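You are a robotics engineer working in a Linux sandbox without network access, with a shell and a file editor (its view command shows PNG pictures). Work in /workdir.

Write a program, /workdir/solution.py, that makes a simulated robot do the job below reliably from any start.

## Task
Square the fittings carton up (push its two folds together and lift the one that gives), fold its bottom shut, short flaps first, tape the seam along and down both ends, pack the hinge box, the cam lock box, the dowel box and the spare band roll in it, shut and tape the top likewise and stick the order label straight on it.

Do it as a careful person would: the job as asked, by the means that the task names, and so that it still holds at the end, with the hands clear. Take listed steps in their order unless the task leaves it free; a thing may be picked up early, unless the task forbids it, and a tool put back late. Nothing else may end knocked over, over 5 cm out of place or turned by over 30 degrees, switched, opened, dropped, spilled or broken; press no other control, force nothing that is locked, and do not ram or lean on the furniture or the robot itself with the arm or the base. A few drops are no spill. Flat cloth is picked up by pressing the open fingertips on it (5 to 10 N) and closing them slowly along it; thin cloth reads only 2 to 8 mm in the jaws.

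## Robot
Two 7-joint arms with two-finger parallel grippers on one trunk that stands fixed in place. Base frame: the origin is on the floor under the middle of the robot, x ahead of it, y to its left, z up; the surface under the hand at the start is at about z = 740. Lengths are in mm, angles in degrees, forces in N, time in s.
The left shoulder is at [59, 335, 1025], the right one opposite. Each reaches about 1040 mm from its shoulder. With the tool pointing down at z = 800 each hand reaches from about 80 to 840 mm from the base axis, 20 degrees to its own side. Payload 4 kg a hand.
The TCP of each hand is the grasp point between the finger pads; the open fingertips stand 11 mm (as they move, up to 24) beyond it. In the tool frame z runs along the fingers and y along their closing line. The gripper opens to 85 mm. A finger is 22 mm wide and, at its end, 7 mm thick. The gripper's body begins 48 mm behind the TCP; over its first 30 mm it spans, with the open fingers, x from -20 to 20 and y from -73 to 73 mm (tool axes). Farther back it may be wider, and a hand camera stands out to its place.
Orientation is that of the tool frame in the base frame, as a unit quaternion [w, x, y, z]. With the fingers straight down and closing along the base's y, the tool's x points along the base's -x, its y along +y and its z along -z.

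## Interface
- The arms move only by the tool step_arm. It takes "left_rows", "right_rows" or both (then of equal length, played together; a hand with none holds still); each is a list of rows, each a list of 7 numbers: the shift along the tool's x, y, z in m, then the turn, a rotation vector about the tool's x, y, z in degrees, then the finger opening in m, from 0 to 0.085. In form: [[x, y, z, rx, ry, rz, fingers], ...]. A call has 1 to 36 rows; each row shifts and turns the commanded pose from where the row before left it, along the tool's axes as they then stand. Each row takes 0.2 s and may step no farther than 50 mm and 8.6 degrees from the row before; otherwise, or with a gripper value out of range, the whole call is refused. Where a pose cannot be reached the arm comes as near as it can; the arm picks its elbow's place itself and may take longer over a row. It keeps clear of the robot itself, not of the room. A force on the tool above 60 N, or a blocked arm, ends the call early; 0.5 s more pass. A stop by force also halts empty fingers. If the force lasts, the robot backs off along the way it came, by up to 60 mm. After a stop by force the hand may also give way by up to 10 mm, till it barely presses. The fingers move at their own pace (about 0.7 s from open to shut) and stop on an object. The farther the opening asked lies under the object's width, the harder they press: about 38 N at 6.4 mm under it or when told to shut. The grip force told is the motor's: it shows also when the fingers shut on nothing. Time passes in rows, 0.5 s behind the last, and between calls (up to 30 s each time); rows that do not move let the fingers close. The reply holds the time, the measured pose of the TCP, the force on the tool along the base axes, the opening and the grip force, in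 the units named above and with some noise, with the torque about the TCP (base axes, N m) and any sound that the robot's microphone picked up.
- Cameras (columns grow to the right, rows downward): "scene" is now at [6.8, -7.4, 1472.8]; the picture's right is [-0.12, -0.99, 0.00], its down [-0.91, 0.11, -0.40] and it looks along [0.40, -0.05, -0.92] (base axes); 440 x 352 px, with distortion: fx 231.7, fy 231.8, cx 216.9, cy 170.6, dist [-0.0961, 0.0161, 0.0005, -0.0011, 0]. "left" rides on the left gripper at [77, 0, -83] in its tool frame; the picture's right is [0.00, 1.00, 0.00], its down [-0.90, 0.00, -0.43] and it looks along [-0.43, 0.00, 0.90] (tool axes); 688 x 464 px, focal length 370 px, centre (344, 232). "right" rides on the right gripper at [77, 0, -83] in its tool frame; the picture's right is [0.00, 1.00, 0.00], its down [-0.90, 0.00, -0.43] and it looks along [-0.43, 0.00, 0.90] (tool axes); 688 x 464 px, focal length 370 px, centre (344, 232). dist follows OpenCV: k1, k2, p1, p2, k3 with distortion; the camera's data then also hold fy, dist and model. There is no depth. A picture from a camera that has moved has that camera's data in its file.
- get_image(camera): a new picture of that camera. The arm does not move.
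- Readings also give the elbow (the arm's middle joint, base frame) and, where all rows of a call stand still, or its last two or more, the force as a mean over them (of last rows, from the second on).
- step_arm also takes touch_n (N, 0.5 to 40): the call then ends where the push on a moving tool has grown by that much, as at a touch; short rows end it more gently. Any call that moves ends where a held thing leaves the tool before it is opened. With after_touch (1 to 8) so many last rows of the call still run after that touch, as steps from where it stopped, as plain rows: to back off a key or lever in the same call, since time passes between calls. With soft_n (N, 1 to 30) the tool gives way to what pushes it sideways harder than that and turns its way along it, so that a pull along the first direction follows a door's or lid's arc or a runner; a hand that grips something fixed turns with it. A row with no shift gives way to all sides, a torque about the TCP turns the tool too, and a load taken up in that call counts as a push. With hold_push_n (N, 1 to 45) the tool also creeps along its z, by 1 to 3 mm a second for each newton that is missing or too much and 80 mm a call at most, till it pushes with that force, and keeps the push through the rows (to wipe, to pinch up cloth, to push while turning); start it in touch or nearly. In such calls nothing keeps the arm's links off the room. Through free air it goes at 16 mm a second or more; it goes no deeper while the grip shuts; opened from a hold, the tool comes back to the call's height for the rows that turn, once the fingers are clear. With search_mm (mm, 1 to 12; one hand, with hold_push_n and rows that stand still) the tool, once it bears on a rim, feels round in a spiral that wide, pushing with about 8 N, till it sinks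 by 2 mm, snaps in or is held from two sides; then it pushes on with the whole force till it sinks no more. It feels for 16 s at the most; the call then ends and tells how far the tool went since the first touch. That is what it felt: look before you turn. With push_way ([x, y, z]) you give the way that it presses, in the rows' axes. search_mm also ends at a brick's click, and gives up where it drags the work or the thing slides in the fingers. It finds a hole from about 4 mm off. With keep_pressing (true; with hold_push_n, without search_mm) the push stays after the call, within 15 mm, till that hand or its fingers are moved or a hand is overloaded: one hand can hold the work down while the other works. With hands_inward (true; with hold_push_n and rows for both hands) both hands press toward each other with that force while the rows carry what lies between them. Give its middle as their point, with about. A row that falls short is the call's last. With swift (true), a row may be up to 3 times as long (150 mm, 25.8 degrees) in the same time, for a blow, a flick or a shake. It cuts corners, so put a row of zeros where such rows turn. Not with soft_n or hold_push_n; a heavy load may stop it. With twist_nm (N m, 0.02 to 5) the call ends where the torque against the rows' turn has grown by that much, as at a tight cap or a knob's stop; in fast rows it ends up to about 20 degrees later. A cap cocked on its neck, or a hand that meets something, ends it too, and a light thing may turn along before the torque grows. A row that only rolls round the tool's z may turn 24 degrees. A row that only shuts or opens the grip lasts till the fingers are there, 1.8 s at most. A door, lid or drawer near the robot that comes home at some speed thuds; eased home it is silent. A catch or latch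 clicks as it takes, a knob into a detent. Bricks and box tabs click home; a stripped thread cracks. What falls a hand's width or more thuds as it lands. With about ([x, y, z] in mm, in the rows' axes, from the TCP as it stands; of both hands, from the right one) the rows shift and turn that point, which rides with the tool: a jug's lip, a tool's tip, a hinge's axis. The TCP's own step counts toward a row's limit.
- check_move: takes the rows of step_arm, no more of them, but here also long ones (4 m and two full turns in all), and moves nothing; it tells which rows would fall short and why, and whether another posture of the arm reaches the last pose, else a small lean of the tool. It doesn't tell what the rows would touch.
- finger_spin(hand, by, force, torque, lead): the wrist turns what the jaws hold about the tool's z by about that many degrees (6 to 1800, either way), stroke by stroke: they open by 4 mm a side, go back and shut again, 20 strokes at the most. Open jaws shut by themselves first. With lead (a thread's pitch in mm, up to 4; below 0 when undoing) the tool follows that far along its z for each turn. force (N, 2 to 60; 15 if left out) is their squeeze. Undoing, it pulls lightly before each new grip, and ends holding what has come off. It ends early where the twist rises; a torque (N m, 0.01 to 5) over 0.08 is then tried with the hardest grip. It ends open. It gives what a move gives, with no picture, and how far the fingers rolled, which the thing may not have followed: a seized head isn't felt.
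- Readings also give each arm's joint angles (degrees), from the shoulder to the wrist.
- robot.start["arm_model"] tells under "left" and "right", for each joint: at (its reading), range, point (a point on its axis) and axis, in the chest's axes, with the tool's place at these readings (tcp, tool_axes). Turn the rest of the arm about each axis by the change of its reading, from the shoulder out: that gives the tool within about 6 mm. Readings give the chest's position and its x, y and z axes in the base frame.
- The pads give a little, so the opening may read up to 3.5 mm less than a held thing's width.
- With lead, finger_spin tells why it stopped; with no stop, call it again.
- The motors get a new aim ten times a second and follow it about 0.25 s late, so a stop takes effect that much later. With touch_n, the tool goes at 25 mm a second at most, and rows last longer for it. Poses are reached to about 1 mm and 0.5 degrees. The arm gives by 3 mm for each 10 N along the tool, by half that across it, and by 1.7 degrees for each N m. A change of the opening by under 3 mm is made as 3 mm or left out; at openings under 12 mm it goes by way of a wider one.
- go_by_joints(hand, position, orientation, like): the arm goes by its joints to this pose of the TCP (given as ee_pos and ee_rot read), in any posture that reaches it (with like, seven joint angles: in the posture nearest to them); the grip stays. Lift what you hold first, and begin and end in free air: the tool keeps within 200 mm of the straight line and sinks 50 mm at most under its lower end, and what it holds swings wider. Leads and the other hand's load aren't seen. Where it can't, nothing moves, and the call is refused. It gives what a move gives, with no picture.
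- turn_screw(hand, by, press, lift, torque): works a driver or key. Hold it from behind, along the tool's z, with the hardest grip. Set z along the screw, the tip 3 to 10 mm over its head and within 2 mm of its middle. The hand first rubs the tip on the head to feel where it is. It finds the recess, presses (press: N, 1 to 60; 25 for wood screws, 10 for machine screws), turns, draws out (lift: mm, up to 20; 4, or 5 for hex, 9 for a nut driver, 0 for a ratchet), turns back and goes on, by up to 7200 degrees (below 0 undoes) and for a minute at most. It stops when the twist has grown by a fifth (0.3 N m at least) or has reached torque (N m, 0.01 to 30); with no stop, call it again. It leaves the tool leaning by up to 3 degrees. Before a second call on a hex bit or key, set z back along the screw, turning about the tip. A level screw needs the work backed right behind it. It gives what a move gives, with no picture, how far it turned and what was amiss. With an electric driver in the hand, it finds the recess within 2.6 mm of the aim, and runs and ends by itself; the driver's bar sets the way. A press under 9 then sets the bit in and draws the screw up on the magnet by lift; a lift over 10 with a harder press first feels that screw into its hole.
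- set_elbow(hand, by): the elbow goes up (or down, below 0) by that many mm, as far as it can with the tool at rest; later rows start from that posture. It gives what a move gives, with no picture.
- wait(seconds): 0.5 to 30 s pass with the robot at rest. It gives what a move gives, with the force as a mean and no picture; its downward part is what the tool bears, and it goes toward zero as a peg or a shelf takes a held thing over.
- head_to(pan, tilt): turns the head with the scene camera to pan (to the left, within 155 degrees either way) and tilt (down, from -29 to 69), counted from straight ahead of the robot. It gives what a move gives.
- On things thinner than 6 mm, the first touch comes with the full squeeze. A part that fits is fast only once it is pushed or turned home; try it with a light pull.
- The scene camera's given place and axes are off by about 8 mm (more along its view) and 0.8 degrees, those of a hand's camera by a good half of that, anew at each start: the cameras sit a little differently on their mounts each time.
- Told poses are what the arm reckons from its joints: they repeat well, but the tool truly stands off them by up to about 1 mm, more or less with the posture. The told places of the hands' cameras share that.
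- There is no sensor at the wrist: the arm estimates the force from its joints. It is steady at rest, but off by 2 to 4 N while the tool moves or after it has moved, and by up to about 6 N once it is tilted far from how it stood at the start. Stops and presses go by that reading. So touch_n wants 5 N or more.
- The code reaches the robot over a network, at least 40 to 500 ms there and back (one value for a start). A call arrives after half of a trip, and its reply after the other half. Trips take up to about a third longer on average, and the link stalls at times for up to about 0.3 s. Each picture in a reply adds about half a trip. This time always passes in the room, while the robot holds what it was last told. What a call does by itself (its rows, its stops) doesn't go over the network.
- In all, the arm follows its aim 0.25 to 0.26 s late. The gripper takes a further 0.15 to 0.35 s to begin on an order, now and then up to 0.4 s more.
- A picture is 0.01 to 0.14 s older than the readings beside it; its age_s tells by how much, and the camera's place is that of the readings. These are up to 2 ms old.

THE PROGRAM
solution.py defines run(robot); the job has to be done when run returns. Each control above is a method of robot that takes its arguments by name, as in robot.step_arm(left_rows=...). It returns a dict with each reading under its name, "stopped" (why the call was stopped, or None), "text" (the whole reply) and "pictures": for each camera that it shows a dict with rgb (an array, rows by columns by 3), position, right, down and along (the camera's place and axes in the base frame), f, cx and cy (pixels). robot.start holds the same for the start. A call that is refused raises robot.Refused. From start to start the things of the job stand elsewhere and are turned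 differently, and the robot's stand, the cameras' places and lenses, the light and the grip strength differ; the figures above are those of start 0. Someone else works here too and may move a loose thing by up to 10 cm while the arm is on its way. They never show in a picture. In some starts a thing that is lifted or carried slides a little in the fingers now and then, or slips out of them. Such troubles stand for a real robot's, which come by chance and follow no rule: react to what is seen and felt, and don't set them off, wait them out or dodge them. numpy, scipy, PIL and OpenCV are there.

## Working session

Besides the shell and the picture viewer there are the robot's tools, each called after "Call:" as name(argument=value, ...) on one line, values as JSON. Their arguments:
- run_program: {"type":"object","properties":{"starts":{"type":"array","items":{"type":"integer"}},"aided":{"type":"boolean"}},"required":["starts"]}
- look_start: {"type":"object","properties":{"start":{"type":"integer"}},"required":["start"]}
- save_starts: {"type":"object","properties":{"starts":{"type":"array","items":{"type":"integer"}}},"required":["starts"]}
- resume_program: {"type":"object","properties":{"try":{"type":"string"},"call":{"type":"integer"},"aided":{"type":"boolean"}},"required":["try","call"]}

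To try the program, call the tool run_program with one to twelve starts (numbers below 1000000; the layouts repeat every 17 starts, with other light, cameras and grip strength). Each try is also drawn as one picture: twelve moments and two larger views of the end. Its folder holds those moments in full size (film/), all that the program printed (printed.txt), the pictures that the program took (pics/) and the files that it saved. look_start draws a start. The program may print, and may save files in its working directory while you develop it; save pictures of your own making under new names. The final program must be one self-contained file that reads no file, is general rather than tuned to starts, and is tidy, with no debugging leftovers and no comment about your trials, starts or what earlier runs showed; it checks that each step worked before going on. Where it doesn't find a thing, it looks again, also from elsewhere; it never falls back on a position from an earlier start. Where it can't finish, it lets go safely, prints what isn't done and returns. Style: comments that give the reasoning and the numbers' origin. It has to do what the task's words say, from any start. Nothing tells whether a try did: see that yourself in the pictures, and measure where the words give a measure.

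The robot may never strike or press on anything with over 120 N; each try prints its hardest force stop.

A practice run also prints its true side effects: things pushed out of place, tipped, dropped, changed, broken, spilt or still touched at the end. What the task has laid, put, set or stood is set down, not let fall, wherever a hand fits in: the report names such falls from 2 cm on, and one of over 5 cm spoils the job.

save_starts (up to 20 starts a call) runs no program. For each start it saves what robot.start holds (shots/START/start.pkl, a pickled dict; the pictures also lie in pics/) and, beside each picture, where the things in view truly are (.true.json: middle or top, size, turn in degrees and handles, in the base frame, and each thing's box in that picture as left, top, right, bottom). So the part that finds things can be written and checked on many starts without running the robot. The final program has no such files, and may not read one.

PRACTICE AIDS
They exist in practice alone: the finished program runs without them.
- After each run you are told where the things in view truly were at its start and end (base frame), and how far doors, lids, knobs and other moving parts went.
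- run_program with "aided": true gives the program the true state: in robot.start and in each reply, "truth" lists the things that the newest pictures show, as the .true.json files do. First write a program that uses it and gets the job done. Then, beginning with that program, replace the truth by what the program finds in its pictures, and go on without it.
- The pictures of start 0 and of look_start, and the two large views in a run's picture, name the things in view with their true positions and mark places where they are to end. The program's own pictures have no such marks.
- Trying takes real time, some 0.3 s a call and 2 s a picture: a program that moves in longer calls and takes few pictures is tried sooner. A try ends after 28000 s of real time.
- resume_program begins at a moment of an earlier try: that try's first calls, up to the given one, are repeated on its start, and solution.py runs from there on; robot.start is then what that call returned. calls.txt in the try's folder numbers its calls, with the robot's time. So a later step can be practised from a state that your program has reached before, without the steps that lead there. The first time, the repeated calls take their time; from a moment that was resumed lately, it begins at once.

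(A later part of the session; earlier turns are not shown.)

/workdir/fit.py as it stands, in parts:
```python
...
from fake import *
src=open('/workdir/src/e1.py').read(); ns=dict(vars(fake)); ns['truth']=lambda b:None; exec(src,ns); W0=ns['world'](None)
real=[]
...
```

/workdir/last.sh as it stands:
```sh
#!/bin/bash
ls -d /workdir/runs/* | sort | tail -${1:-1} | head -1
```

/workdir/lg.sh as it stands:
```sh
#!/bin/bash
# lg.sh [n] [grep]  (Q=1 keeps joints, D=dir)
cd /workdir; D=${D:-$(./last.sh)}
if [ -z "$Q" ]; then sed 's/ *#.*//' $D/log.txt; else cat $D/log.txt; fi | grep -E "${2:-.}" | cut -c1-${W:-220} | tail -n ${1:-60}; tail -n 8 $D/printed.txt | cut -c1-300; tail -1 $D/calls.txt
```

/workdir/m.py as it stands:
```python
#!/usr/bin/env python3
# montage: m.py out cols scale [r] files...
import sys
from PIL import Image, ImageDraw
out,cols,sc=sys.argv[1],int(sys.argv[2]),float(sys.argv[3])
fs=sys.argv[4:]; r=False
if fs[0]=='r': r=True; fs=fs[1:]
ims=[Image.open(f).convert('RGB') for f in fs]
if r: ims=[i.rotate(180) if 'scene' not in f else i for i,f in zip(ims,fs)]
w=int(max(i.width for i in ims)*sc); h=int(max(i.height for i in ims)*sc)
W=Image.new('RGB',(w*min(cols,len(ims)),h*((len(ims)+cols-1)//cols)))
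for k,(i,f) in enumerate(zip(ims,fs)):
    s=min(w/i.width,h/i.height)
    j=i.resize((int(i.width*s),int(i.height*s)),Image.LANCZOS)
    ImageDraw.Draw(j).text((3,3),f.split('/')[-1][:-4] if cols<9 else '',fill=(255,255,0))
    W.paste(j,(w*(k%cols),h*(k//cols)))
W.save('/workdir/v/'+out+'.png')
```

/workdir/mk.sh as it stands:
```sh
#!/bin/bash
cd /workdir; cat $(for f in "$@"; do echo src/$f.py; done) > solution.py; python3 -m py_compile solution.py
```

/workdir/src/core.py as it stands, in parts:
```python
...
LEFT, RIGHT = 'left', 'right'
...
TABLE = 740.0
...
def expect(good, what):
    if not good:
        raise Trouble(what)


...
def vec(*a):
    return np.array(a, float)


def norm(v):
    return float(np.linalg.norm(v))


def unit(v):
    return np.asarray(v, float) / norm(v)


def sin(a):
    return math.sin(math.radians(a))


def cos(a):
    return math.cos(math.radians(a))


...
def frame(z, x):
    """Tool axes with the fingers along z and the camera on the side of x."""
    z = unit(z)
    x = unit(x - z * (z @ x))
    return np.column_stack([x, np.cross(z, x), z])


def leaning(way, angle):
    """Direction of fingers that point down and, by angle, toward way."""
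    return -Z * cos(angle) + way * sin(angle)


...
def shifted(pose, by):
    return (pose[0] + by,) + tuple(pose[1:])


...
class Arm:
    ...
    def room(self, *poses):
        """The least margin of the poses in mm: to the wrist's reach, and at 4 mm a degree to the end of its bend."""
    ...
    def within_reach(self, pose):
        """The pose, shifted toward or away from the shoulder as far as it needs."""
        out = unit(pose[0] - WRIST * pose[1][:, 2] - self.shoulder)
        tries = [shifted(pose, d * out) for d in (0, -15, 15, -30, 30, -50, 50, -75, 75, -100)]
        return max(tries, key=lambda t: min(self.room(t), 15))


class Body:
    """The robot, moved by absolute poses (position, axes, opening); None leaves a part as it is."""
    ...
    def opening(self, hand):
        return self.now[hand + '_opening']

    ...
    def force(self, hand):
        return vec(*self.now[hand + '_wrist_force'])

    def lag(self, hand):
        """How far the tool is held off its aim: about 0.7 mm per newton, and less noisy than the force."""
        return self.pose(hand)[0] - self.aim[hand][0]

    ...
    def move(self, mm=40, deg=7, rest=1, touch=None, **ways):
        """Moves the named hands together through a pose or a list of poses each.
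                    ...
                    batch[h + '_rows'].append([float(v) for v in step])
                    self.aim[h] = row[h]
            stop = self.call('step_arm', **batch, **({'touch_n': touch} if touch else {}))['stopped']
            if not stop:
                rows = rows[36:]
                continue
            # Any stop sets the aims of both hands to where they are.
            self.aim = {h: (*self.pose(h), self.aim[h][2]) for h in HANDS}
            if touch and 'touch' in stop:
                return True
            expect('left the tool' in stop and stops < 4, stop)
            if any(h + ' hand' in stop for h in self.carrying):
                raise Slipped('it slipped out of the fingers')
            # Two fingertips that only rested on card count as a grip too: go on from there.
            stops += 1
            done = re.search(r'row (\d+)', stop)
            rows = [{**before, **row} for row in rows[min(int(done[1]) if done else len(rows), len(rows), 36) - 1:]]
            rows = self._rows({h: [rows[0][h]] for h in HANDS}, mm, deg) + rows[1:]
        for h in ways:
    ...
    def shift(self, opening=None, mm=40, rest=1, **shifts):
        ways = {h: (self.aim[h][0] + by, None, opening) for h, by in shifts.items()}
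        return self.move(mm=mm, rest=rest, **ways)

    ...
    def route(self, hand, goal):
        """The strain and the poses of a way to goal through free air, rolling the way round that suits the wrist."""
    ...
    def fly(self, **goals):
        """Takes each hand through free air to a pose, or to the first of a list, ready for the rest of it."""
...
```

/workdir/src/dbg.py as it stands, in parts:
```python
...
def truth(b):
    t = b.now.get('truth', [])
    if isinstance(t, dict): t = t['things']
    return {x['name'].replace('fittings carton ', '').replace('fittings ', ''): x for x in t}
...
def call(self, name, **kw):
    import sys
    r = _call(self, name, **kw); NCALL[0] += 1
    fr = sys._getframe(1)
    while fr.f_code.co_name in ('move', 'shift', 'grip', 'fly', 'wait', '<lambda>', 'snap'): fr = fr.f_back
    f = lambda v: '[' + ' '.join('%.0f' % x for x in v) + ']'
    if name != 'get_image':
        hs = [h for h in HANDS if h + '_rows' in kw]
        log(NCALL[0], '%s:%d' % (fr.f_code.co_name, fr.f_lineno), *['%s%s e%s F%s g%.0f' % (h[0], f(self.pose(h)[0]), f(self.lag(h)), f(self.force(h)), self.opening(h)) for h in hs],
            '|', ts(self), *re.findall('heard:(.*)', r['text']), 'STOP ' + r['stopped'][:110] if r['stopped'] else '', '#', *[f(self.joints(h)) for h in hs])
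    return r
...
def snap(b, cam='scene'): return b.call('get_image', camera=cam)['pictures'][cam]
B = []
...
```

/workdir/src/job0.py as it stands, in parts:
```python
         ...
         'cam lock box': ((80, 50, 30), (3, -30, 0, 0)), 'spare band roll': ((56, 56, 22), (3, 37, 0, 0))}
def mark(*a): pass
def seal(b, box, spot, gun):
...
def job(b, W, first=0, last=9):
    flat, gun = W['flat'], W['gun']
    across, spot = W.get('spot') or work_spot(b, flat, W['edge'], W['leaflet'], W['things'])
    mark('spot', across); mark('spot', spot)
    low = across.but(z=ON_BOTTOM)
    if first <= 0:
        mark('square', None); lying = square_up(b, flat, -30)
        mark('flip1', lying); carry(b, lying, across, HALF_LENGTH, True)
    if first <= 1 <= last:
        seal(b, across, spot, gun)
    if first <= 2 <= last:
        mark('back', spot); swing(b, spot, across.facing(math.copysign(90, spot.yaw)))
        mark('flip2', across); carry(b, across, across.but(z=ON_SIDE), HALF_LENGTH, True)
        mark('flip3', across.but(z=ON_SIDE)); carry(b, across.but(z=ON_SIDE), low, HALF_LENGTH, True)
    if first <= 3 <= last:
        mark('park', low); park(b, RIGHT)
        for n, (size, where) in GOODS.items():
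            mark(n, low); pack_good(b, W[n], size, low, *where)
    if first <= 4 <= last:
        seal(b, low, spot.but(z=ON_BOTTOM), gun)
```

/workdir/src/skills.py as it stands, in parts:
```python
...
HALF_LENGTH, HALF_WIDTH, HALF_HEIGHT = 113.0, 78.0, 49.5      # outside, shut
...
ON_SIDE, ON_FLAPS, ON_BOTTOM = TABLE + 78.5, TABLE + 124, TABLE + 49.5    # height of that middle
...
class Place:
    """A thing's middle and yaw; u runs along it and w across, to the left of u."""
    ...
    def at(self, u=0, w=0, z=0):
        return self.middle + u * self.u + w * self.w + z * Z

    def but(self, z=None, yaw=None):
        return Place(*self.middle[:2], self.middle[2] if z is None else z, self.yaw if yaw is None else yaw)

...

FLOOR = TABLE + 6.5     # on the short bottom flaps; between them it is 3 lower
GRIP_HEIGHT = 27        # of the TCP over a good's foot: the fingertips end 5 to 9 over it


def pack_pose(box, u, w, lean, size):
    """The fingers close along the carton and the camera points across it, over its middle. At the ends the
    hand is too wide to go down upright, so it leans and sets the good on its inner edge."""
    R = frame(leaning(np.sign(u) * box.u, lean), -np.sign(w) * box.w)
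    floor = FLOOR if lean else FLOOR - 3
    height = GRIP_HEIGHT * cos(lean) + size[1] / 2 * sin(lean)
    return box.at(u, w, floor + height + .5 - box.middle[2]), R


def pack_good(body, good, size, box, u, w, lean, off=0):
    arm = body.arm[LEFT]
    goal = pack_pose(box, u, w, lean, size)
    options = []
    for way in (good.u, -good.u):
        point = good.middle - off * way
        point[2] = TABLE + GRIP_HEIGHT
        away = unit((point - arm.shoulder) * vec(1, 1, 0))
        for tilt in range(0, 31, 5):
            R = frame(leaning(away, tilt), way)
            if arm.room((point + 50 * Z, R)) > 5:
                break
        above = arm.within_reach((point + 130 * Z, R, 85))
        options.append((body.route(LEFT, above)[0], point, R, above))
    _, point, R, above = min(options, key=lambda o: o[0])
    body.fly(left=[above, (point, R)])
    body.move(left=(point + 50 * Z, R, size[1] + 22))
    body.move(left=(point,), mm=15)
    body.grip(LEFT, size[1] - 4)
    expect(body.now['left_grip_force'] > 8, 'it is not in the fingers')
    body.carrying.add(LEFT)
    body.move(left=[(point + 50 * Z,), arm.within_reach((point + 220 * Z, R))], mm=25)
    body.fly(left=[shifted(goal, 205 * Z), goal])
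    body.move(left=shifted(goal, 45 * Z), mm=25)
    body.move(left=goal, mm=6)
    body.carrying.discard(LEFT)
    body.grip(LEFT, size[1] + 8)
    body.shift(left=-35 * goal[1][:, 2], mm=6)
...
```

```bash
cd /workdir
python3 - <<'E'
import re
s=open('/workdir/src/skills.py').read()
i=s.index('FLOOR = TABLE + 6.5')
s=s[:i]+'''FLOOR = TABLE + 6.5     # on the short bottom flaps


def pack_pose(box, end, w, lean, height):
    """The hand fits between the flaps only with its fingers closing across the carton and its camera toward
    the middle. It is then 136 wide in 150, so it has to lean by a degree for each mm that it goes aside."""
    return box.at(50 * end, w, FLOOR + height - box.middle[2]), frame(leaning(box.w, lean), -end * box.u)


def pick_poses(body, good, height):
    """The grip on a good that the left arm reaches best, tilted no more than it must, and a pose over it."""
    arm, point = body.arm[LEFT], good.but(z=TABLE + height).middle
    away = unit((point - arm.shoulder) * vec(1, 1, 0))
    options = []
    for way in (good.u, -good.u):
        tilted = [frame(leaning(away, tilt), way) for tilt in range(0, 31, 3)]
        R = next((R for R in tilted if arm.room((point + 50 * Z, R)) > 3), tilted[-1])
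        above = arm.within_reach((point + 130 * Z, R, 85))
        options.append((body.route(LEFT, above)[0], (point, R), above))
    return min(options, key=lambda option: option[0])[1:]


def take_good(body, good, size):
    grip, above = pick_poses(body, good, grip_height(size))
    body.fly(left=[above, grip])
    body.move(left=(*shifted(grip, 50 * Z), min(85, size[1] + 26)))
    body.move(left=grip, mm=15)
    body.grip(LEFT, size[1] - 4)
    expect(body.now['left_grip_force'] > 8, 'it is not in the fingers')
    body.carrying.add(LEFT)
    body.move(left=[shifted(grip, 50 * Z), body.arm[LEFT].within_reach(shifted(grip, 210 * Z))], mm=25)
    return grip[1]


def grip_height(size):
    return max(28, size[2])


def put_good(body, size, box, end, row, picked):
    """The first row is set on its inner edge and tips flat toward the far wall. The second comes in leaning
    the other way, and the hand rights itself, which moves the first row up to the wall."""
    pitch = abs(picked[2, 0]) * size[0] / 2     # by so much one end hangs lower after a tilted grip

    def pose(w, lean, gap):
        return pack_pose(box, end, w, lean, grip_height(size) * cos(lean) + size[1] / 2 * abs(sin(lean)) + pitch + gap)

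    way = [pose(23, 22, 14), pose(23, 22, 0)] if row == 0 else [pose(-23, -22, 13), pose(-11, -6, 6), pose(-12, -6, 0)]
    body.fly(left=[pose(0, 0, 195)] + way)
    body.move(left=pose(0, 0, 115), mm=25)
    body.move(left=[pose(0, 0, 62), way[0]], mm=8, deg=4)
    expect(norm(body.lag(LEFT)) < 9, 'the hand does not fit into the carton')
    body.move(left=way[1:], mm=4, deg=4, rest=2)
    body.carrying.discard(LEFT)
    body.grip(LEFT, size[1] + 5)
    body.move(left=shifted(way[-1], -25 * way[-1][1][:, 2]), mm=6)
    body.move(left=[pose(0, 0, 62), pose(0, 0, 120)], mm=12)
    body.move(left=pose(0, 0, 185))
'''
open('/workdir/src/skills.py','w').write(s)
s=open('/workdir/src/job0.py').read()
s=s.replace(s[s.index('GOODS ='):s.index('def mark')],"""GOODS = {'hinge box': ((110, 55, 35), (-1, 0)), 'cam lock box': ((80, 50, 30), (1, 0)),
         'dowel box': ((70, 45, 32), (-1, 1)), 'spare band roll': ((56, 56, 22), (1, 1))}
""")
s=s.replace("pack_good(b, W[n], size, low, *where)","put_good(b, size, low, *where, take_good(b, W[n], size))")
open('/workdir/src/job0.py','w').write(s)
E
cat > src/e1.py <<'E'
def world(b):
    c = Place(565, 115, 740, -90); g = Place(588, -245, 769, 0)
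    W = dict(flat=Place(*c.at(75)[:2], TABLE, c.yaw), gun=Place(*g.at(-42, -17.5)[:2], 777, g.yaw))
    W.update({'hinge box': Place(520, 476, 757, -166), 'cam lock box': Place(757, 216, 755, 80), 'dowel box': Place(703, 437, 756, 179), 'spare band roll': Place(425, 279, 751, 0)})
    W['spot'] = Place(575, 40, ON_FLAPS, -90), Place(575, 80, ON_FLAPS, -15)
    return W
def run(robot):
    b = Body(robot); B.append(b); W = world(b)
    try:
        job(b, W, 3, 3); mark('packed')
        b.fly(left=(vec(500, 40, 1080), frame(-Z, X), 85)); snap(b, 'left')
        job(b, W, 4, 4)
    except Trouble as e: print('trouble', e)
    mark('end', None)
E
sed -i "s/expect('left the tool' in stop and stops < 4, stop)/expect('left the tool' in stop and stops < 4, stop)/; s/if touch and 'touch' in stop:/if touch and 'as much as was asked' in stop:/" src/core.py
./mk.sh core skills plan job0 dbg e1
```

```text
(no output)
```

Call:
resume_program(try="031_start10", call=134, aided=true)

```text
start 10: the program ran to its end; ended at 468 s after 42 calls; force stops 0; side effects: pk dowels is still touched; picture: runs/034_start10/film.png
truly, at the start (base frame, mm): fittings carton middle [565.0, 115.0, 742.0], turned -90.0 degrees; hinge box middle [520.0, 476.0, 757.0], turned -166.0 degrees; fittings carton inside top [523.0, 115.0, 818.0], turned -90.0 degrees; cam lock box middle [757.0, 216.0, 755.0], turned 80.0 degrees; dowel box middle [703.0, 437.0, 756.0], turned 179.0 degrees; spare band roll middle [425.0, 279.0, 751.0], turned -145.0 degrees; order label middle [602.0, -400.0, 815.0], turned -90.0 degrees; fittings carton back bottom flap middle [479.0, -35.0, 751.0], turned to 0.0 degrees (shut 90.0, open 0.0); fittings carton back wall middle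 [565.0, -35.0, 751.0], turned to 178.0 degrees (shut 90.0, open 0.0); fittings carton left bottom flap middle [483.0, 150.0, 748.0], turned to 0.0 degrees (shut 90.0, open 0.0); red tape gun middle [588.0, -245.0, 769.0], turned 0.0 degrees; fittings carton back top flap middle [651.0, -35.0, 751.0], turned to 0.0 degrees (shut 90.0, open 0.0); fittings carton left wall middle [565.0, 150.0, 748.0], turned to 2.0 degrees (shut 90.0, open 0.0); fittings carton front bottom flap middle [479.0, 115.0, 742.0], turned to 0.0 degrees (shut 90.0, open 0.0); fittings carton left top flap middle [647.0, 150.0, 748.0], turned to 0.0 degrees (shut 90.0, open 0.0); fittings carton front top flap middle [651.0, 115.0, 742.0], turned to 0.0 degrees (shut 90.0, open 0.0)
truly, at the end (base frame, mm): fittings carton middle [647.0, 40.0, 790.0], turned -90.0 degrees; hinge box middle [596.0, 89.0, 773.0], turned 90.0 degrees; cam lock box middle [606.0, -11.0, 762.0], turned -89.0 degrees; spare band roll middle [425.0, 279.0, 751.0], turned -145.0 degrees; order label middle [602.0, -400.0, 815.0], turned -90.0 degrees; fittings carton left wall middle [570.0, 152.0, 790.0], turned to 90.0 degrees (shut 90.0, open 0.0); fittings carton left bottom flap middle [570.0, 114.0, 745.0], turned to 89.8 degrees (shut 90.0, open 0.0); fittings carton back wall middle [494.0, 40.0, 790.0], turned to 90.0 degrees (shut 90.0, open 0.0); fittings carton left top flap middle [570.0, 152.0, 872.0], turned to -0.0 degrees (shut 90.0, open 0.0); fittings carton back top flap middle [493.0, 40.0, 876.0], turned to -0.3 degrees (shut 90.0, open 0.0); fittings carton front top flap middle [648.0, 40.0, 876.0], turned to -1.4 degrees (shut 90.0, open 0.0); fittings carton right wall middle [570.0,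 -72.0, 790.0], turned to 90.0 degrees (shut 90.0, open 0.0); fittings carton right top flap middle [571.0, -72.0, 872.0], turned to 0.0 degrees (shut 90.0, open 0.0); red tape gun middle [589.0, -246.0, 769.0], turned 0.0 degrees; order label dispenser middle [652.0, -400.0, 777.0], turned -90.0 degrees; carton leaflet middle [899.0, 20.0, 873.0], turned -90.0 degrees
truly, parts that move: fittings carton back bottom flap turns from 90 (shut) to 0 (open) degrees: 0 at the start, 0 to 0 on the way, 0 at the end; fittings carton back wall turns from 90 (shut) to 0 (open) degrees: 178 at the start, 90 to 178 on the way, 90 at the end; fittings carton left bottom flap turns from 90 (shut) to 0 (open) degrees: 0 at the start, 0 to 89.9 on the way, 89.8 at the end; fittings carton back top flap turns from 90 (shut) to 0 (open) degrees: 0 at the start, -0.3 to 1.1 on the way, -0.3 at the end; fittings carton left wall turns from 90 (shut) to 0 (open) degrees: 2 at the start, 2 to 90 on the way, 90 at the end; fittings carton front bottom flap turns from 90 (shut) to 0 (open) degrees: 0 at the start, 0 to 90.2 on the way, 90.2 at the end; fittings carton left top flap turns from 90 (shut) to 0 (open) degrees: 0 at the start, 0 to 0 on the way, -0 at the end; fittings carton front top flap turns from 90 (shut) to 0 (open) degrees: 0 at the start, -1.4 to 0.5 on the way, -1.4 at the end
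trouble the hand does not fit into the carton
```

```bash
cd /workdir; W=175 ./lg.sh 110 | sed 's/ W [0-9. ]* B [0-9. ]*//; s/ red t.*//' | grep -v 'take_good\|settle' | cut -c1-160 ; ./m.py a 2 1 r $(ls $(./last.sh)/pics/*left.png | tail -1) $(ls $(./last.sh)/pics/*scene.png | tail -1)
```

```text
== spot hinge [520, 476, 757] y-166.0 t0 cam l [757, 216, 755] y80.0 t0 dowel [703, 437, 756] y179.0 t0 spare [425, 279, 751] y-145.0 t0
== spot hinge [520, 476, 757] y-166.0 t0 cam l [757, 216, 755] y80.0 t0 dowel [703, 437, 756] y179.0 t0 spare [425, 279, 751] y-145.0 t0
== park hinge [520, 476, 757] y-166.0 t0 cam l [757, 216, 755] y80.0 t0 dowel [703, 437, 756] y179.0 t0 spare [425, 279, 751] y-145.0 t0
4 park:378 r[499 -359 1080] e[-1 1 0] F[1 -1 1] g58 | 652,40,790 y-90 t90T 0 0 0 1
== hinge box hinge [520, 476, 757] y-166.0 t0 cam l [757, 216, 755] y80.0 t0 dowel [703, 437, 756] y179.0 t0 spare [425, 279, 751] y-145.0 t0
11 put_good:670 l[575 90 977] e[0 -0 1] F[-1 0 -0] g54 | 652,40,790 y-90 t90T 0 0 0 1
12 put_good:671 l[575 90 897] e[0 -0 1] F[-0 1 -2] g54 | 652,40,790 y-90 t90T 0 0 0 1
13 put_good:672 l[598 89 804] e[0 -1 1] F[-0 -1 -1] g54 | 652,40,790 y-90 t90T 0 0 0 1
14 put_good:674 l[598 90 790] e[0 -0 1] F[-1 -0 -1] g54 | 651,40,790 y-90 t90T 0 0 0 0
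15 put_good:676 l[598 90 790] e[0 -0 1] F[-2 0 -0] g60 | 651,40,790 y-90 t90T 0 0 0 0
16 put_good:677 l[589 89 814] e[0 -1 1] F[-1 -2 0] g60 | 648,40,790 y-90 t90T 0 0 0 0
17 put_good:678 l[574 89 903] e[-0 -1 1] F[-1 0 2] g60 | 647,40,790 y-90 t90T 0 0 0 0
18 put_good:679 l[574 90 968] e[-0 0 1] F[-2 -1 1] g60 | 647,40,790 y-90 t90T 0 0 0 0
== cam lock box hinge [603, 89, 765] y90.0 t0 cam l [757, 216, 755] y80.0 t0 dowel [703, 437, 756] y179.0 t0 spare [425, 279, 751] y-145.0 t0
25 put_good:670 l[575 -10 973] e[-0 -0 1] F[-2 -0 -1] g49 | 647,40,790 y-90 t90T 0 0 0 0
26 put_good:671 l[575 -10 892] e[0 0 1] F[-1 -2 1] g49 | 647,40,790 y-90 t90T 0 0 0 0
27 put_good:672 l[599 -10 798] e[1 -0 1] F[-1 -0 0] g49 | 647,40,790 y-90 t90T 0 0 0 0
28 put_good:674 l[599 -10 785] e[1 -0 2] F[-2 0 1] g49 | 647,40,790 y-90 t90T 0 0 0 0
29 put_good:676 l[599 -10 786] e[1 -0 2] F[-2 -0 1] g55 | 647,40,790 y-90 t90T 0 0 0 0
30 put_good:677 l[589 -10 809] e[1 -0 2] F[0 1 1] g55 | 647,40,790 y-90 t90T 0 0 0 0
31 put_good:678 l[575 -10 898] e[0 -0 2] F[0 -1 -0] g55 | 647,40,790 y-90 t90T 0 0 0 0
32 put_good:679 l[575 -10 963] e[0 0 2] F[-4 -0 2] g55 | 647,40,790 y-90 t90T 0 0 0 0
== dowel box hinge [603, 89, 765] y90.0 t0 cam l [606, -11, 762] y-89.0 t0 dowel [703, 437, 756] y179.0 t0 spare [425, 279, 751] y-145.0 t0
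39 put_good:670 l[575 90 976] e[-0 -0 3] F[-2 -3 1] g44 | 647,40,790 y-90 t90T 0 0 0 0
40 put_good:671 l[575 90 896] e[-0 0 2] F[-1 -1 -0] g44 | 647,40,790 y-90 t90T 0 0 0 0
41 put_good:672 l[553 88 813] e[1 -2 16] F[-6 1 22] g48 | 647,40,790 y-90 t90T 0 0 -1 0
== end hinge [596, 89, 772] y90.0 t20 cam l [606, -11, 762] y-89.0 t0 dowel [548, 88, 799] y90.0 t9 spare [425, 279, 751] y-145.0 t0
trouble the hand does not fit into the carton
176 467.7 s get_imagels: cannot access '/workdir/runs/034_start10/pics/*left.png': No such file or directory
```

View /workdir/v/a.png

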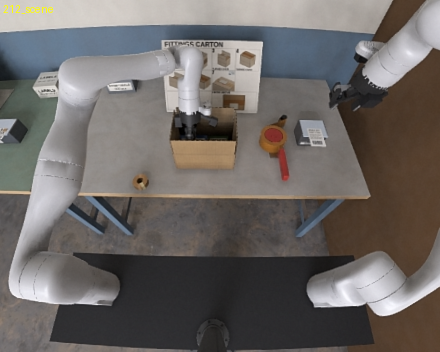

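```bash
cd /workdir && python3 - <<'E'
s=open('/workdir/src/skills.py').read()
i=s.index('def put_good')
s=s[:i]+'''def put_good(body, size, box, end, row, picked):
    """Sets the good down in the first or second row. The hand can't get near a long wall,
    so the first row is then pushed up to it with shut fingers."""
    w, lean = (-19, -15) if row else (13, 10)
    pitch = abs(picked[2, 0]) * size[0] / 2     # by so much one end hangs lower after a tilted grip
    low = grip_height(size) * cos(lean) + size[1] / 2 * abs(sin(lean)) + pitch

    def pose(w, lean, height):
        return pack_pose(box, end, w, lean, height)

    body.fly(left=[pose(0, 0, 230), pose(13, 10, 35), pose(-24, -17, 35)])
    body.move(left=pose(0, 0, 150), mm=25)
    body.move(left=[pose(0, 0, 98), pose(w, lean, low + 38), pose(w, lean, low + 14)], mm=8, deg=4)
    expect(norm(body.lag(LEFT)) < 9, 'the hand does not fit into the carton')
    body.move(left=pose(w, lean, low), mm=4, rest=2)
    body.carrying.discard(LEFT)
    body.grip(LEFT, size[1] + 6)
    body.move(left=pose(w, lean, 72), mm=8)
    if not row:
        flush = HALF_WIDTH - 3 - size[1] - 11
        body.move(left=[(*pose(0, 0, 72), 0), pose(-25, -17, 68)], mm=8, deg=5)
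        body.move(left=[pose(-25, -17, 35), pose(flush, 8, 35), pose(0, 0, 40)], mm=5, deg=4)
    body.move(left=[pose(0, 0, 90), pose(0, 0, 150)], mm=15, rest=0)
    body.move(left=pose(0, 0, 220))
'''
open('/workdir/src/skills.py','w').write(s)
E
./mk.sh core skills plan job0 dbg e1
```

```text
(no output)
```

Call:
resume_program(try="031_start10", call=134, aided=true)

```text
start 10: the program ran to its end; ended at 430 s after 27 calls; force stops 0; side effects: none; picture: runs/035_start10/film.png
truly, at the start (base frame, mm): fittings carton middle [565.0, 115.0, 742.0], turned -90.0 degrees; hinge box middle [520.0, 476.0, 757.0], turned -166.0 degrees; fittings carton inside top [523.0, 115.0, 818.0], turned -90.0 degrees; cam lock box middle [757.0, 216.0, 755.0], turned 80.0 degrees; dowel box middle [703.0, 437.0, 756.0], turned 179.0 degrees; spare band roll middle [425.0, 279.0, 751.0], turned -145.0 degrees; order label middle [602.0, -400.0, 815.0], turned -90.0 degrees; fittings carton back bottom flap middle [479.0, -35.0, 751.0], turned to 0.0 degrees (shut 90.0, open 0.0); fittings carton back wall middle [565.0, -35.0, 751.0], turned to 178.0 degrees (shut 90.0, open 0.0); fittings carton left bottom flap middle [483.0, 150.0, 748.0], turned to 0.0 degrees (shut 90.0, open 0.0); red tape gun middle [588.0, -245.0, 769.0], turned 0.0 degrees; fittings carton back top flap middle [651.0, -35.0, 751.0], turned to 0.0 degrees (shut 90.0, open 0.0); fittings carton left wall middle [565.0, 150.0, 748.0], turned to 2.0 degrees (shut 90.0, open 0.0); fittings carton front bottom flap middle [479.0, 115.0, 742.0], turned to 0.0 degrees (shut 90.0, open 0.0); fittings carton left top flap middle [647.0, 150.0, 748.0], turned to 0.0 degrees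 (shut 90.0, open 0.0); fittings carton front top flap middle [651.0, 115.0, 742.0], turned to 0.0 degrees (shut 90.0, open 0.0)
truly, at the end (base frame, mm): fittings carton middle [654.0, 40.0, 790.0], turned -91.0 degrees; hinge box middle [625.0, 88.0, 765.0], turned 89.0 degrees; cam lock box middle [758.0, 214.0, 755.0], turned 81.0 degrees; dowel box middle [703.0, 437.0, 756.0], turned 179.0 degrees; spare band roll middle [425.0, 279.0, 751.0], turned -145.0 degrees; order label middle [602.0, -400.0, 815.0], turned -90.0 degrees; fittings carton left top flap middle [578.0, 153.0, 872.0], turned to -0.0 degrees (shut 90.0, open 0.0); fittings carton left wall middle [578.0, 153.0, 790.0], turned to 90.0 degrees (shut 90.0, open 0.0); fittings carton front top flap middle [653.0, 40.0, 876.0], turned to 0.5 degrees (shut 90.0, open 0.0); fittings carton left bottom flap middle [578.0, 115.0, 746.0], turned to 89.9 degrees (shut 90.0, open 0.0); carton leaflet middle [899.0, 20.0, 873.0], turned -90.0 degrees; fittings carton back top flap middle [501.0, 42.0, 876.0], turned to 1.1 degrees (shut 90.0, open 0.0); fittings carton back wall middle [500.0, 42.0, 790.0], turned to 90.0 degrees (shut 90.0, open 0.0); fittings carton right bottom flap middle [576.0, -33.0, 746.0], turned to 89.9 degrees (shut 90.0, open 0.0); fittings carton right top flap middle [575.0, -71.0, 872.0], turned to 0.0 degrees (shut 90.0, open 0.0); order label dispenser middle [652.0, -400.0, 777.0], turned -90.0 degrees
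truly, parts that move: fittings carton back bottom flap turns from 90 (shut) to 0 (open) degrees: 0 at the start, 0 to 0 on the way, 0 at the end; fittings carton back wall turns from 90 (shut) to 0 (open) degrees: 178 at the start, 90 to 178 on the way, 90 at the end; fittings carton left bottom flap turns from 90 (shut) to 0 (open) degrees: 0 at the start, 0 to 89.9 on the way, 89.9 at the end; fittings carton back top flap turns from 90 (shut) to 0 (open) degrees: 0 at the start, 0 to 1.1 on the way, 1.1 at the end; fittings carton left wall turns from 90 (shut) to 0 (open) degrees: 2 at the start, 2 to 90 on the way, 90 at the end; fittings carton front bottom flap turns from 90 (shut) to 0 (open) degrees: 0 at the start, 0 to 90.2 on the way, 90.2 at the end; fittings carton left top flap turns from 90 (shut) to 0 (open) degrees: 0 at the start, 0 to 0 on the way, -0 at the end; fittings carton front top flap turns from 90 (shut) to 0 (open) degrees: 0 at the start, 0 to 0.5 on the way, 0.5 at the end
trouble it slipped out of the fingers
```

```bash
cd /workdir; W=200 ./lg.sh 140 | sed 's/ W [0-9. ]* B [0-9. ]*//; s/ red t.*//; s/I[0-9,]*//' | grep -v 'take_good\|settle\|carry\|== spot' | cut -c1-170 ; ./m.py a 2 1 r $(ls $(./last.sh)/pics/*left.png | tail -1) $(ls $(./last.sh)/pics/*scene.png | tail -1)
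```

```text
== park hinge [520, 476, 757] y-166.0 t0 cam l [757, 216, 755] y80.0 t0 dowel [703, 437, 756] y179.0 t0 spare [425, 279, 751] y-145.0 t0
4 park:378 r[499 -359 1080] e[-1 1 0] F[1 -1 1] g58 | 652,40,790 y-90 t90T 0 0 0 1
== hinge box hinge [520, 476, 757] y-166.0 t0 cam l [757, 216, 755] y80.0 t0 dowel [703, 437, 756] y179.0 t0 spare [425, 279, 751] y-145.0 t0
11 put_good:671 l[575 90 977] e[0 -0 1] F[-1 0 -0] g54 | 652,40,790 y-90 t90T 0 0 0 1
12 put_good:672 l[575 90 897] e[-0 -0 0] F[-0 1 -2] g54 | 652,40,790 y-90 t90T 0 0 0 1
13 put_good:673 l[588 90 801] e[0 -0 1] F[-1 -2 -1] g54 | 652,40,790 y-90 t90T 0 0 0 1
14 put_good:675 l[588 89 787] e[0 -1 1] F[-1 0 -1] g54 | 652,40,790 y-90 t90T 0 0 0 1
15 put_good:677 l[588 89 787] e[0 -1 1] F[-1 0 0] g61 | 652,40,790 y-90 t90T 0 0 0 1
16 put_good:678 l[588 89 820] e[0 -1 2] F[-1 -3 1] g61 | 652,40,790 y-90 t90T 0 0 0 1
17 put_good:681 l[550 89 816] e[-0 -1 1] F[-2 -1 3] g0 | 652,40,790 y-90 t90T 0 0 0 1
18 put_good:682 l[575 89 788] e[0 -1 1] F[-1 -0 0] g0 | 654,40,790 y-91 t90T 0 0 0 1
19 put_good:683 l[574 89 898] e[-1 -1 1] F[-3 0 1] g0 | 654,40,790 y-91 t90T 0 0 0 1
20 put_good:684 l[575 90 968] e[-0 0 1] F[-2 -1 0] g0 | 654,40,790 y-91 t90T 0 0 0 1
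== cam lock box hinge [625, 88, 765] y89.0 t0 cam l [757, 216, 755] y80.0 t0 dowel [703, 437, 756] y179.0 t0 spare [425, 279, 751] y-145.0 t0
== end hinge [625, 88, 765] y89.0 t0 cam l [758, 214, 755] y81.0 t0 dowel [703, 437, 756] y179.0 t0 spare [425, 279, 751] y-145.0 t0
trouble it slipped out of the fingers
161 430.1 s get_imagels: cannot access '/workdir/runs/035_start10/pics/*left.png': No such file or directory
```

View /workdir/v/a.png

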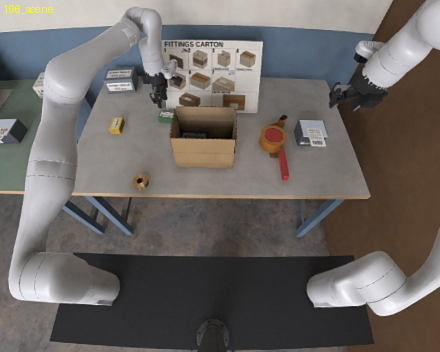

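```bash
cd /workdir && W=330 ./lg.sh 8 | sed 's/ W [0-9. ]* B [0-9. ]*//; s/ red t.*//; s/I[0-9,]*//' ; tail -8 runs/035_start10/calls.txt;  D=runs/034_start10 W=130 ./lg.sh 100 take_good | head -12 | cut -c1-90
```

```text
20 put_good:684 l[575 90 968] e[-0 0 1] F[-2 -1 0] g0 | 654,40,790 y-91 t90T 0 0 0 1
== cam lock box hinge [625, 88, 765] y89.0 t0 cam l [757, 216, 755] y80.0 t0 dowel [703, 437, 756] y179.0 t0 spare [425, 279, 751] y-145.0 t0
22 take_good:647 l[742 218 897] e[-0 -1 1] F[-1 -1 1] g85 | 654,40,790 y-91 t90T 0 0 0 1
23 take_good:648 l[757 216 821] e[-0 -0 1] F[-1 -0 -1] g76 | 654,40,790 y-91 t90T 0 0 0 1
24 take_good:649 l[757 215 771] e[0 -1 1] F[-2 -2 -0] g76 | 654,40,790 y-91 t90T 0 . 0 1
25 take_good:650 l[757 215 771] e[0 -1 1] F[-2 -2 -0] g50 | 654,40,790 y-91 t90T 0 . 0 1
26 take_good:653 l[742 219 871] e[31 -5 -91] F[-1 -0 1] g46 | 654,40,790 y-91 t90T 0 0 0 1 STOP stopped in row 5 (left hand): the held thing left the tool; the commanded pose is now the measured one
== end hinge [625, 88, 765] y89.0 t0 cam l [758, 214, 755] y81.0 t0 dowel [703, 437, 756] y179.0 t0 spare [425, 279, 751] y-145.0 t0
trouble it slipped out of the fingers
161 430.1 s get_image
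154 420.4 s step_arm
155 420.6 s get_image
156 423.2 s step_arm
157 424.5 s step_arm
158 426.2 s step_arm
159 428.5 s step_arm
160 429.9 s step_arm
161 430.1 s get_image
6 take_good:647 l[520 476 904] e[-0 0 -1] F[-3 -0 1] g85 | 652,40,790 y-90 t90 W 90 90 . B
7 take_good:648 l[520 476 824] e[-0 -0 -1] F[-1 -2 1] g81 | 652,40,790 y-90 t90 W 90 90 90
8 take_good:649 l[520 475 774] e[-0 -1 -1] F[-2 -1 0] g81 | 652,40,790 y-90 t90 W 90 90 90
9 take_good:650 l[520 475 775] e[-0 -1 -0] F[-2 -1 0] g54 | 652,40,790 y-90 t90 W 90 90 90
10 take_good:653 l[519 476 985] e[-1 -0 -0] F[-0 -1 -1] g54 | 652,40,790 y-90 t90 W 90 90 
20 take_good:647 l[742 218 897] e[-1 -1 1] F[-2 -3 3] g85 | 647,40,790 y-90 t90 W 90 . 90 
21 take_good:648 l[757 216 821] e[-0 -0 1] F[-2 -2 1] g76 | 647,40,790 y-90 t90 W 90 90 90
22 take_good:649 l[757 216 771] e[0 -0 1] F[0 -1 2] g76 | 647,40,790 y-90 t90 W 90 90 90 B
23 take_good:650 l[757 216 771] e[0 -0 1] F[0 -1 3] g49 | 647,40,790 y-90 t90 W 90 90 90 B
24 take_good:653 l[710 223 963] e[-0 -0 1] F[-2 -0 -2] g49 | 647,40,790 y-90 t90 W 90 . 90
34 take_good:647 l[702 438 903] e[-0 1 1] F[-2 -1 1] g85 | 647,40,790 y-90 t90 W 90 90 . B
35 take_good:648 l[703 437 823] e[-0 -0 1] F[-2 -2 0] g71 | 647,40,790 y-90 t90 W 90 90 . 
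```

```bash
cd /workdir && python3 - <<'E'
s=open('/workdir/src/job0.py').read()
s=s.replace("""            mark(n, low); put_good(b, size, low, *where, take_good(b, W[n], size))""",
"""            for k in range(3):
                mark(n, low)
                if 'look' in W: W[n], low = W['look'](n)
                try: put_good(b, size, low, *where, take_good(b, W[n], size)); break
                except Slipped: b.carrying.clear(); b.shift(left=100 * Z)
        if 'look' in W: W['spot'] = W['look'](n)[1].but(z=ON_FLAPS), spot""")
open('/workdir/src/job0.py','w').write(s)
s=open('/workdir/src/e1.py').read()
s=s.replace("    return W","""    def look(n):
        snap(b); t = truth(b); c = t['carton']; p = Place(*c['centre'], c['yaw'])
        return Place(*t[n]['centre'], t[n]['yaw']) if n in t else W[n], Place(*p.at(0, -76.5)[:2], ON_BOTTOM, c['yaw'])
    W['look'] = look
    return W""")
open('/workdir/src/e1.py','w').write(s)
s=open('/workdir/src/dbg.py').read()
s=s.replace("g%.0f' % (h[0], f(self.pose(h)[0]), f(self.lag(h)), f(self.force(h)), self.opening(h))","g%.0f/%.0f' % (h[0], f(self.pose(h)[0]), f(self.lag(h)), f(self.force(h)), self.opening(h), self.now[h + '_grip_force'])")
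open('/workdir/src/dbg.py','w').write(s)
E
sed -i 's/flush = HALF_WIDTH - 3 - size\[1\] - 11/flush = HALF_WIDTH - 3 - size[1] - 13/' src/skills.py
./mk.sh core skills plan job0 dbg e1
```

```text
(no output)
```

Call:
resume_program(try="031_start10", call=134, aided=true)

```text
start 10: the program ran to its end; ended at 725 s after 145 calls; force stops 0; side effects: none; picture: runs/036_start10/film.png
truly, at the start (base frame, mm): fittings carton middle [565.0, 115.0, 742.0], turned -90.0 degrees; hinge box middle [520.0, 476.0, 757.0], turned -166.0 degrees; fittings carton inside top [523.0, 115.0, 818.0], turned -90.0 degrees; cam lock box middle [757.0, 216.0, 755.0], turned 80.0 degrees; dowel box middle [703.0, 437.0, 756.0], turned 179.0 degrees; spare band roll middle [425.0, 279.0, 751.0], turned -145.0 degrees; order label middle [602.0, -400.0, 815.0], turned -90.0 degrees; fittings carton back bottom flap middle [479.0, -35.0, 751.0], turned to 0.0 degrees (shut 90.0, open 0.0); fittings carton back wall middle [565.0, -35.0, 751.0], turned to 178.0 degrees (shut 90.0, open 0.0); fittings carton left bottom flap middle [483.0, 150.0, 748.0], turned to 0.0 degrees (shut 90.0, open 0.0); red tape gun middle [588.0, -245.0, 769.0], turned 0.0 degrees; fittings carton back top flap middle [651.0, -35.0, 751.0], turned to 0.0 degrees (shut 90.0, open 0.0); fittings carton left wall middle [565.0, 150.0, 748.0], turned to 2.0 degrees (shut 90.0, open 0.0); fittings carton front bottom flap middle [479.0, 115.0, 742.0], turned to 0.0 degrees (shut 90.0, open 0.0); fittings carton left top flap middle [647.0, 150.0, 748.0], turned to 0.0 degrees (shut 90.0, open 0.0); fittings carton front top flap middle [651.0, 115.0, 742.0], turned to 0.0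 degrees (shut 90.0, open 0.0)
truly, at the end (base frame, mm): hinge box middle [542.0, 139.0, 765.0], turned 165.0 degrees; fittings carton inside top [577.0, 81.0, 748.0], turned -15.0 degrees; cam lock box middle [638.0, 116.0, 762.0], turned -15.0 degrees; dowel box middle [524.0, 68.0, 763.0], turned 166.0 degrees; spare band roll middle [620.0, 43.0, 758.0], turned 159.0 degrees; order label middle [602.0, -400.0, 815.0], turned -90.0 degrees; fittings carton front top flap middle [586.0, 118.0, 838.0], turned to 90.3 degrees (shut 90.0, open 0.0); fittings carton left top flap middle [505.0, 100.0, 834.0], turned to 90.0 degrees (shut 90.0, open 0.0); fittings carton right top flap middle [648.0, 62.0, 834.0], turned to 90.0 degrees (shut 90.0, open 0.0); fittings carton back top flap middle [566.0, 43.0, 838.0], turned to 90.3 degrees (shut 90.0, open 0.0); fittings carton front bottom flap middle [586.0, 118.0, 742.0], turned to 90.0 degrees (shut 90.0, open 0.0); fittings carton left wall middle [468.0, 109.0, 790.0], turned to 90.0 degrees (shut 90.0, open 0.0); fittings carton right wall middle [684.0, 52.0, 790.0], turned to 90.0 degrees (shut 90.0, open 0.0); fittings carton back wall middle [556.0, 6.0, 790.0], turned to 90.0 degrees (shut 90.0, open 0.0); fittings carton left bottom flap middle [505.0, 100.0, 745.0], turned to 89.7 degrees (shut 90.0, open 0.0); fittings carton right bottom flap middle [648.0, 62.0, 745.0], turned to 89.7 degrees (shut 90.0, open 0.0)
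truly, parts that move: fittings carton back bottom flap turns from 90 (shut) to 0 (open) degrees: 0 at the start, 0 to 90.2 on the way, 90 at the end; fittings carton back wall turns from 90 (shut) to 0 (open) degrees: 178 at the start, 90 to 178 on the way, 90 at the end; fittings carton left bottom flap turns from 90 (shut) to 0 (open) degrees: 0 at the start, 0 to 89.9 on the way, 89.7 at the end; fittings carton back top flap turns from 90 (shut) to 0 (open) degrees: 0 at the start, 0 to 90.3 on the way, 90.3 at the end; fittings carton left wall turns from 90 (shut) to 0 (open) degrees: 2 at the start, 2 to 90 on the way, 90 at the end; fittings carton front bottom flap turns from 90 (shut) to 0 (open) degrees: 0 at the start, 0 to 90.2 on the way, 90 at the end; fittings carton left top flap turns from 90 (shut) to 0 (open) degrees: 0 at the start, 0 to 121.3 on the way, 90 at the end; fittings carton front top flap turns from 90 (shut) to 0 (open) degrees: 0 at the start, 0 to 90.3 on the way, 90.3 at the end
```

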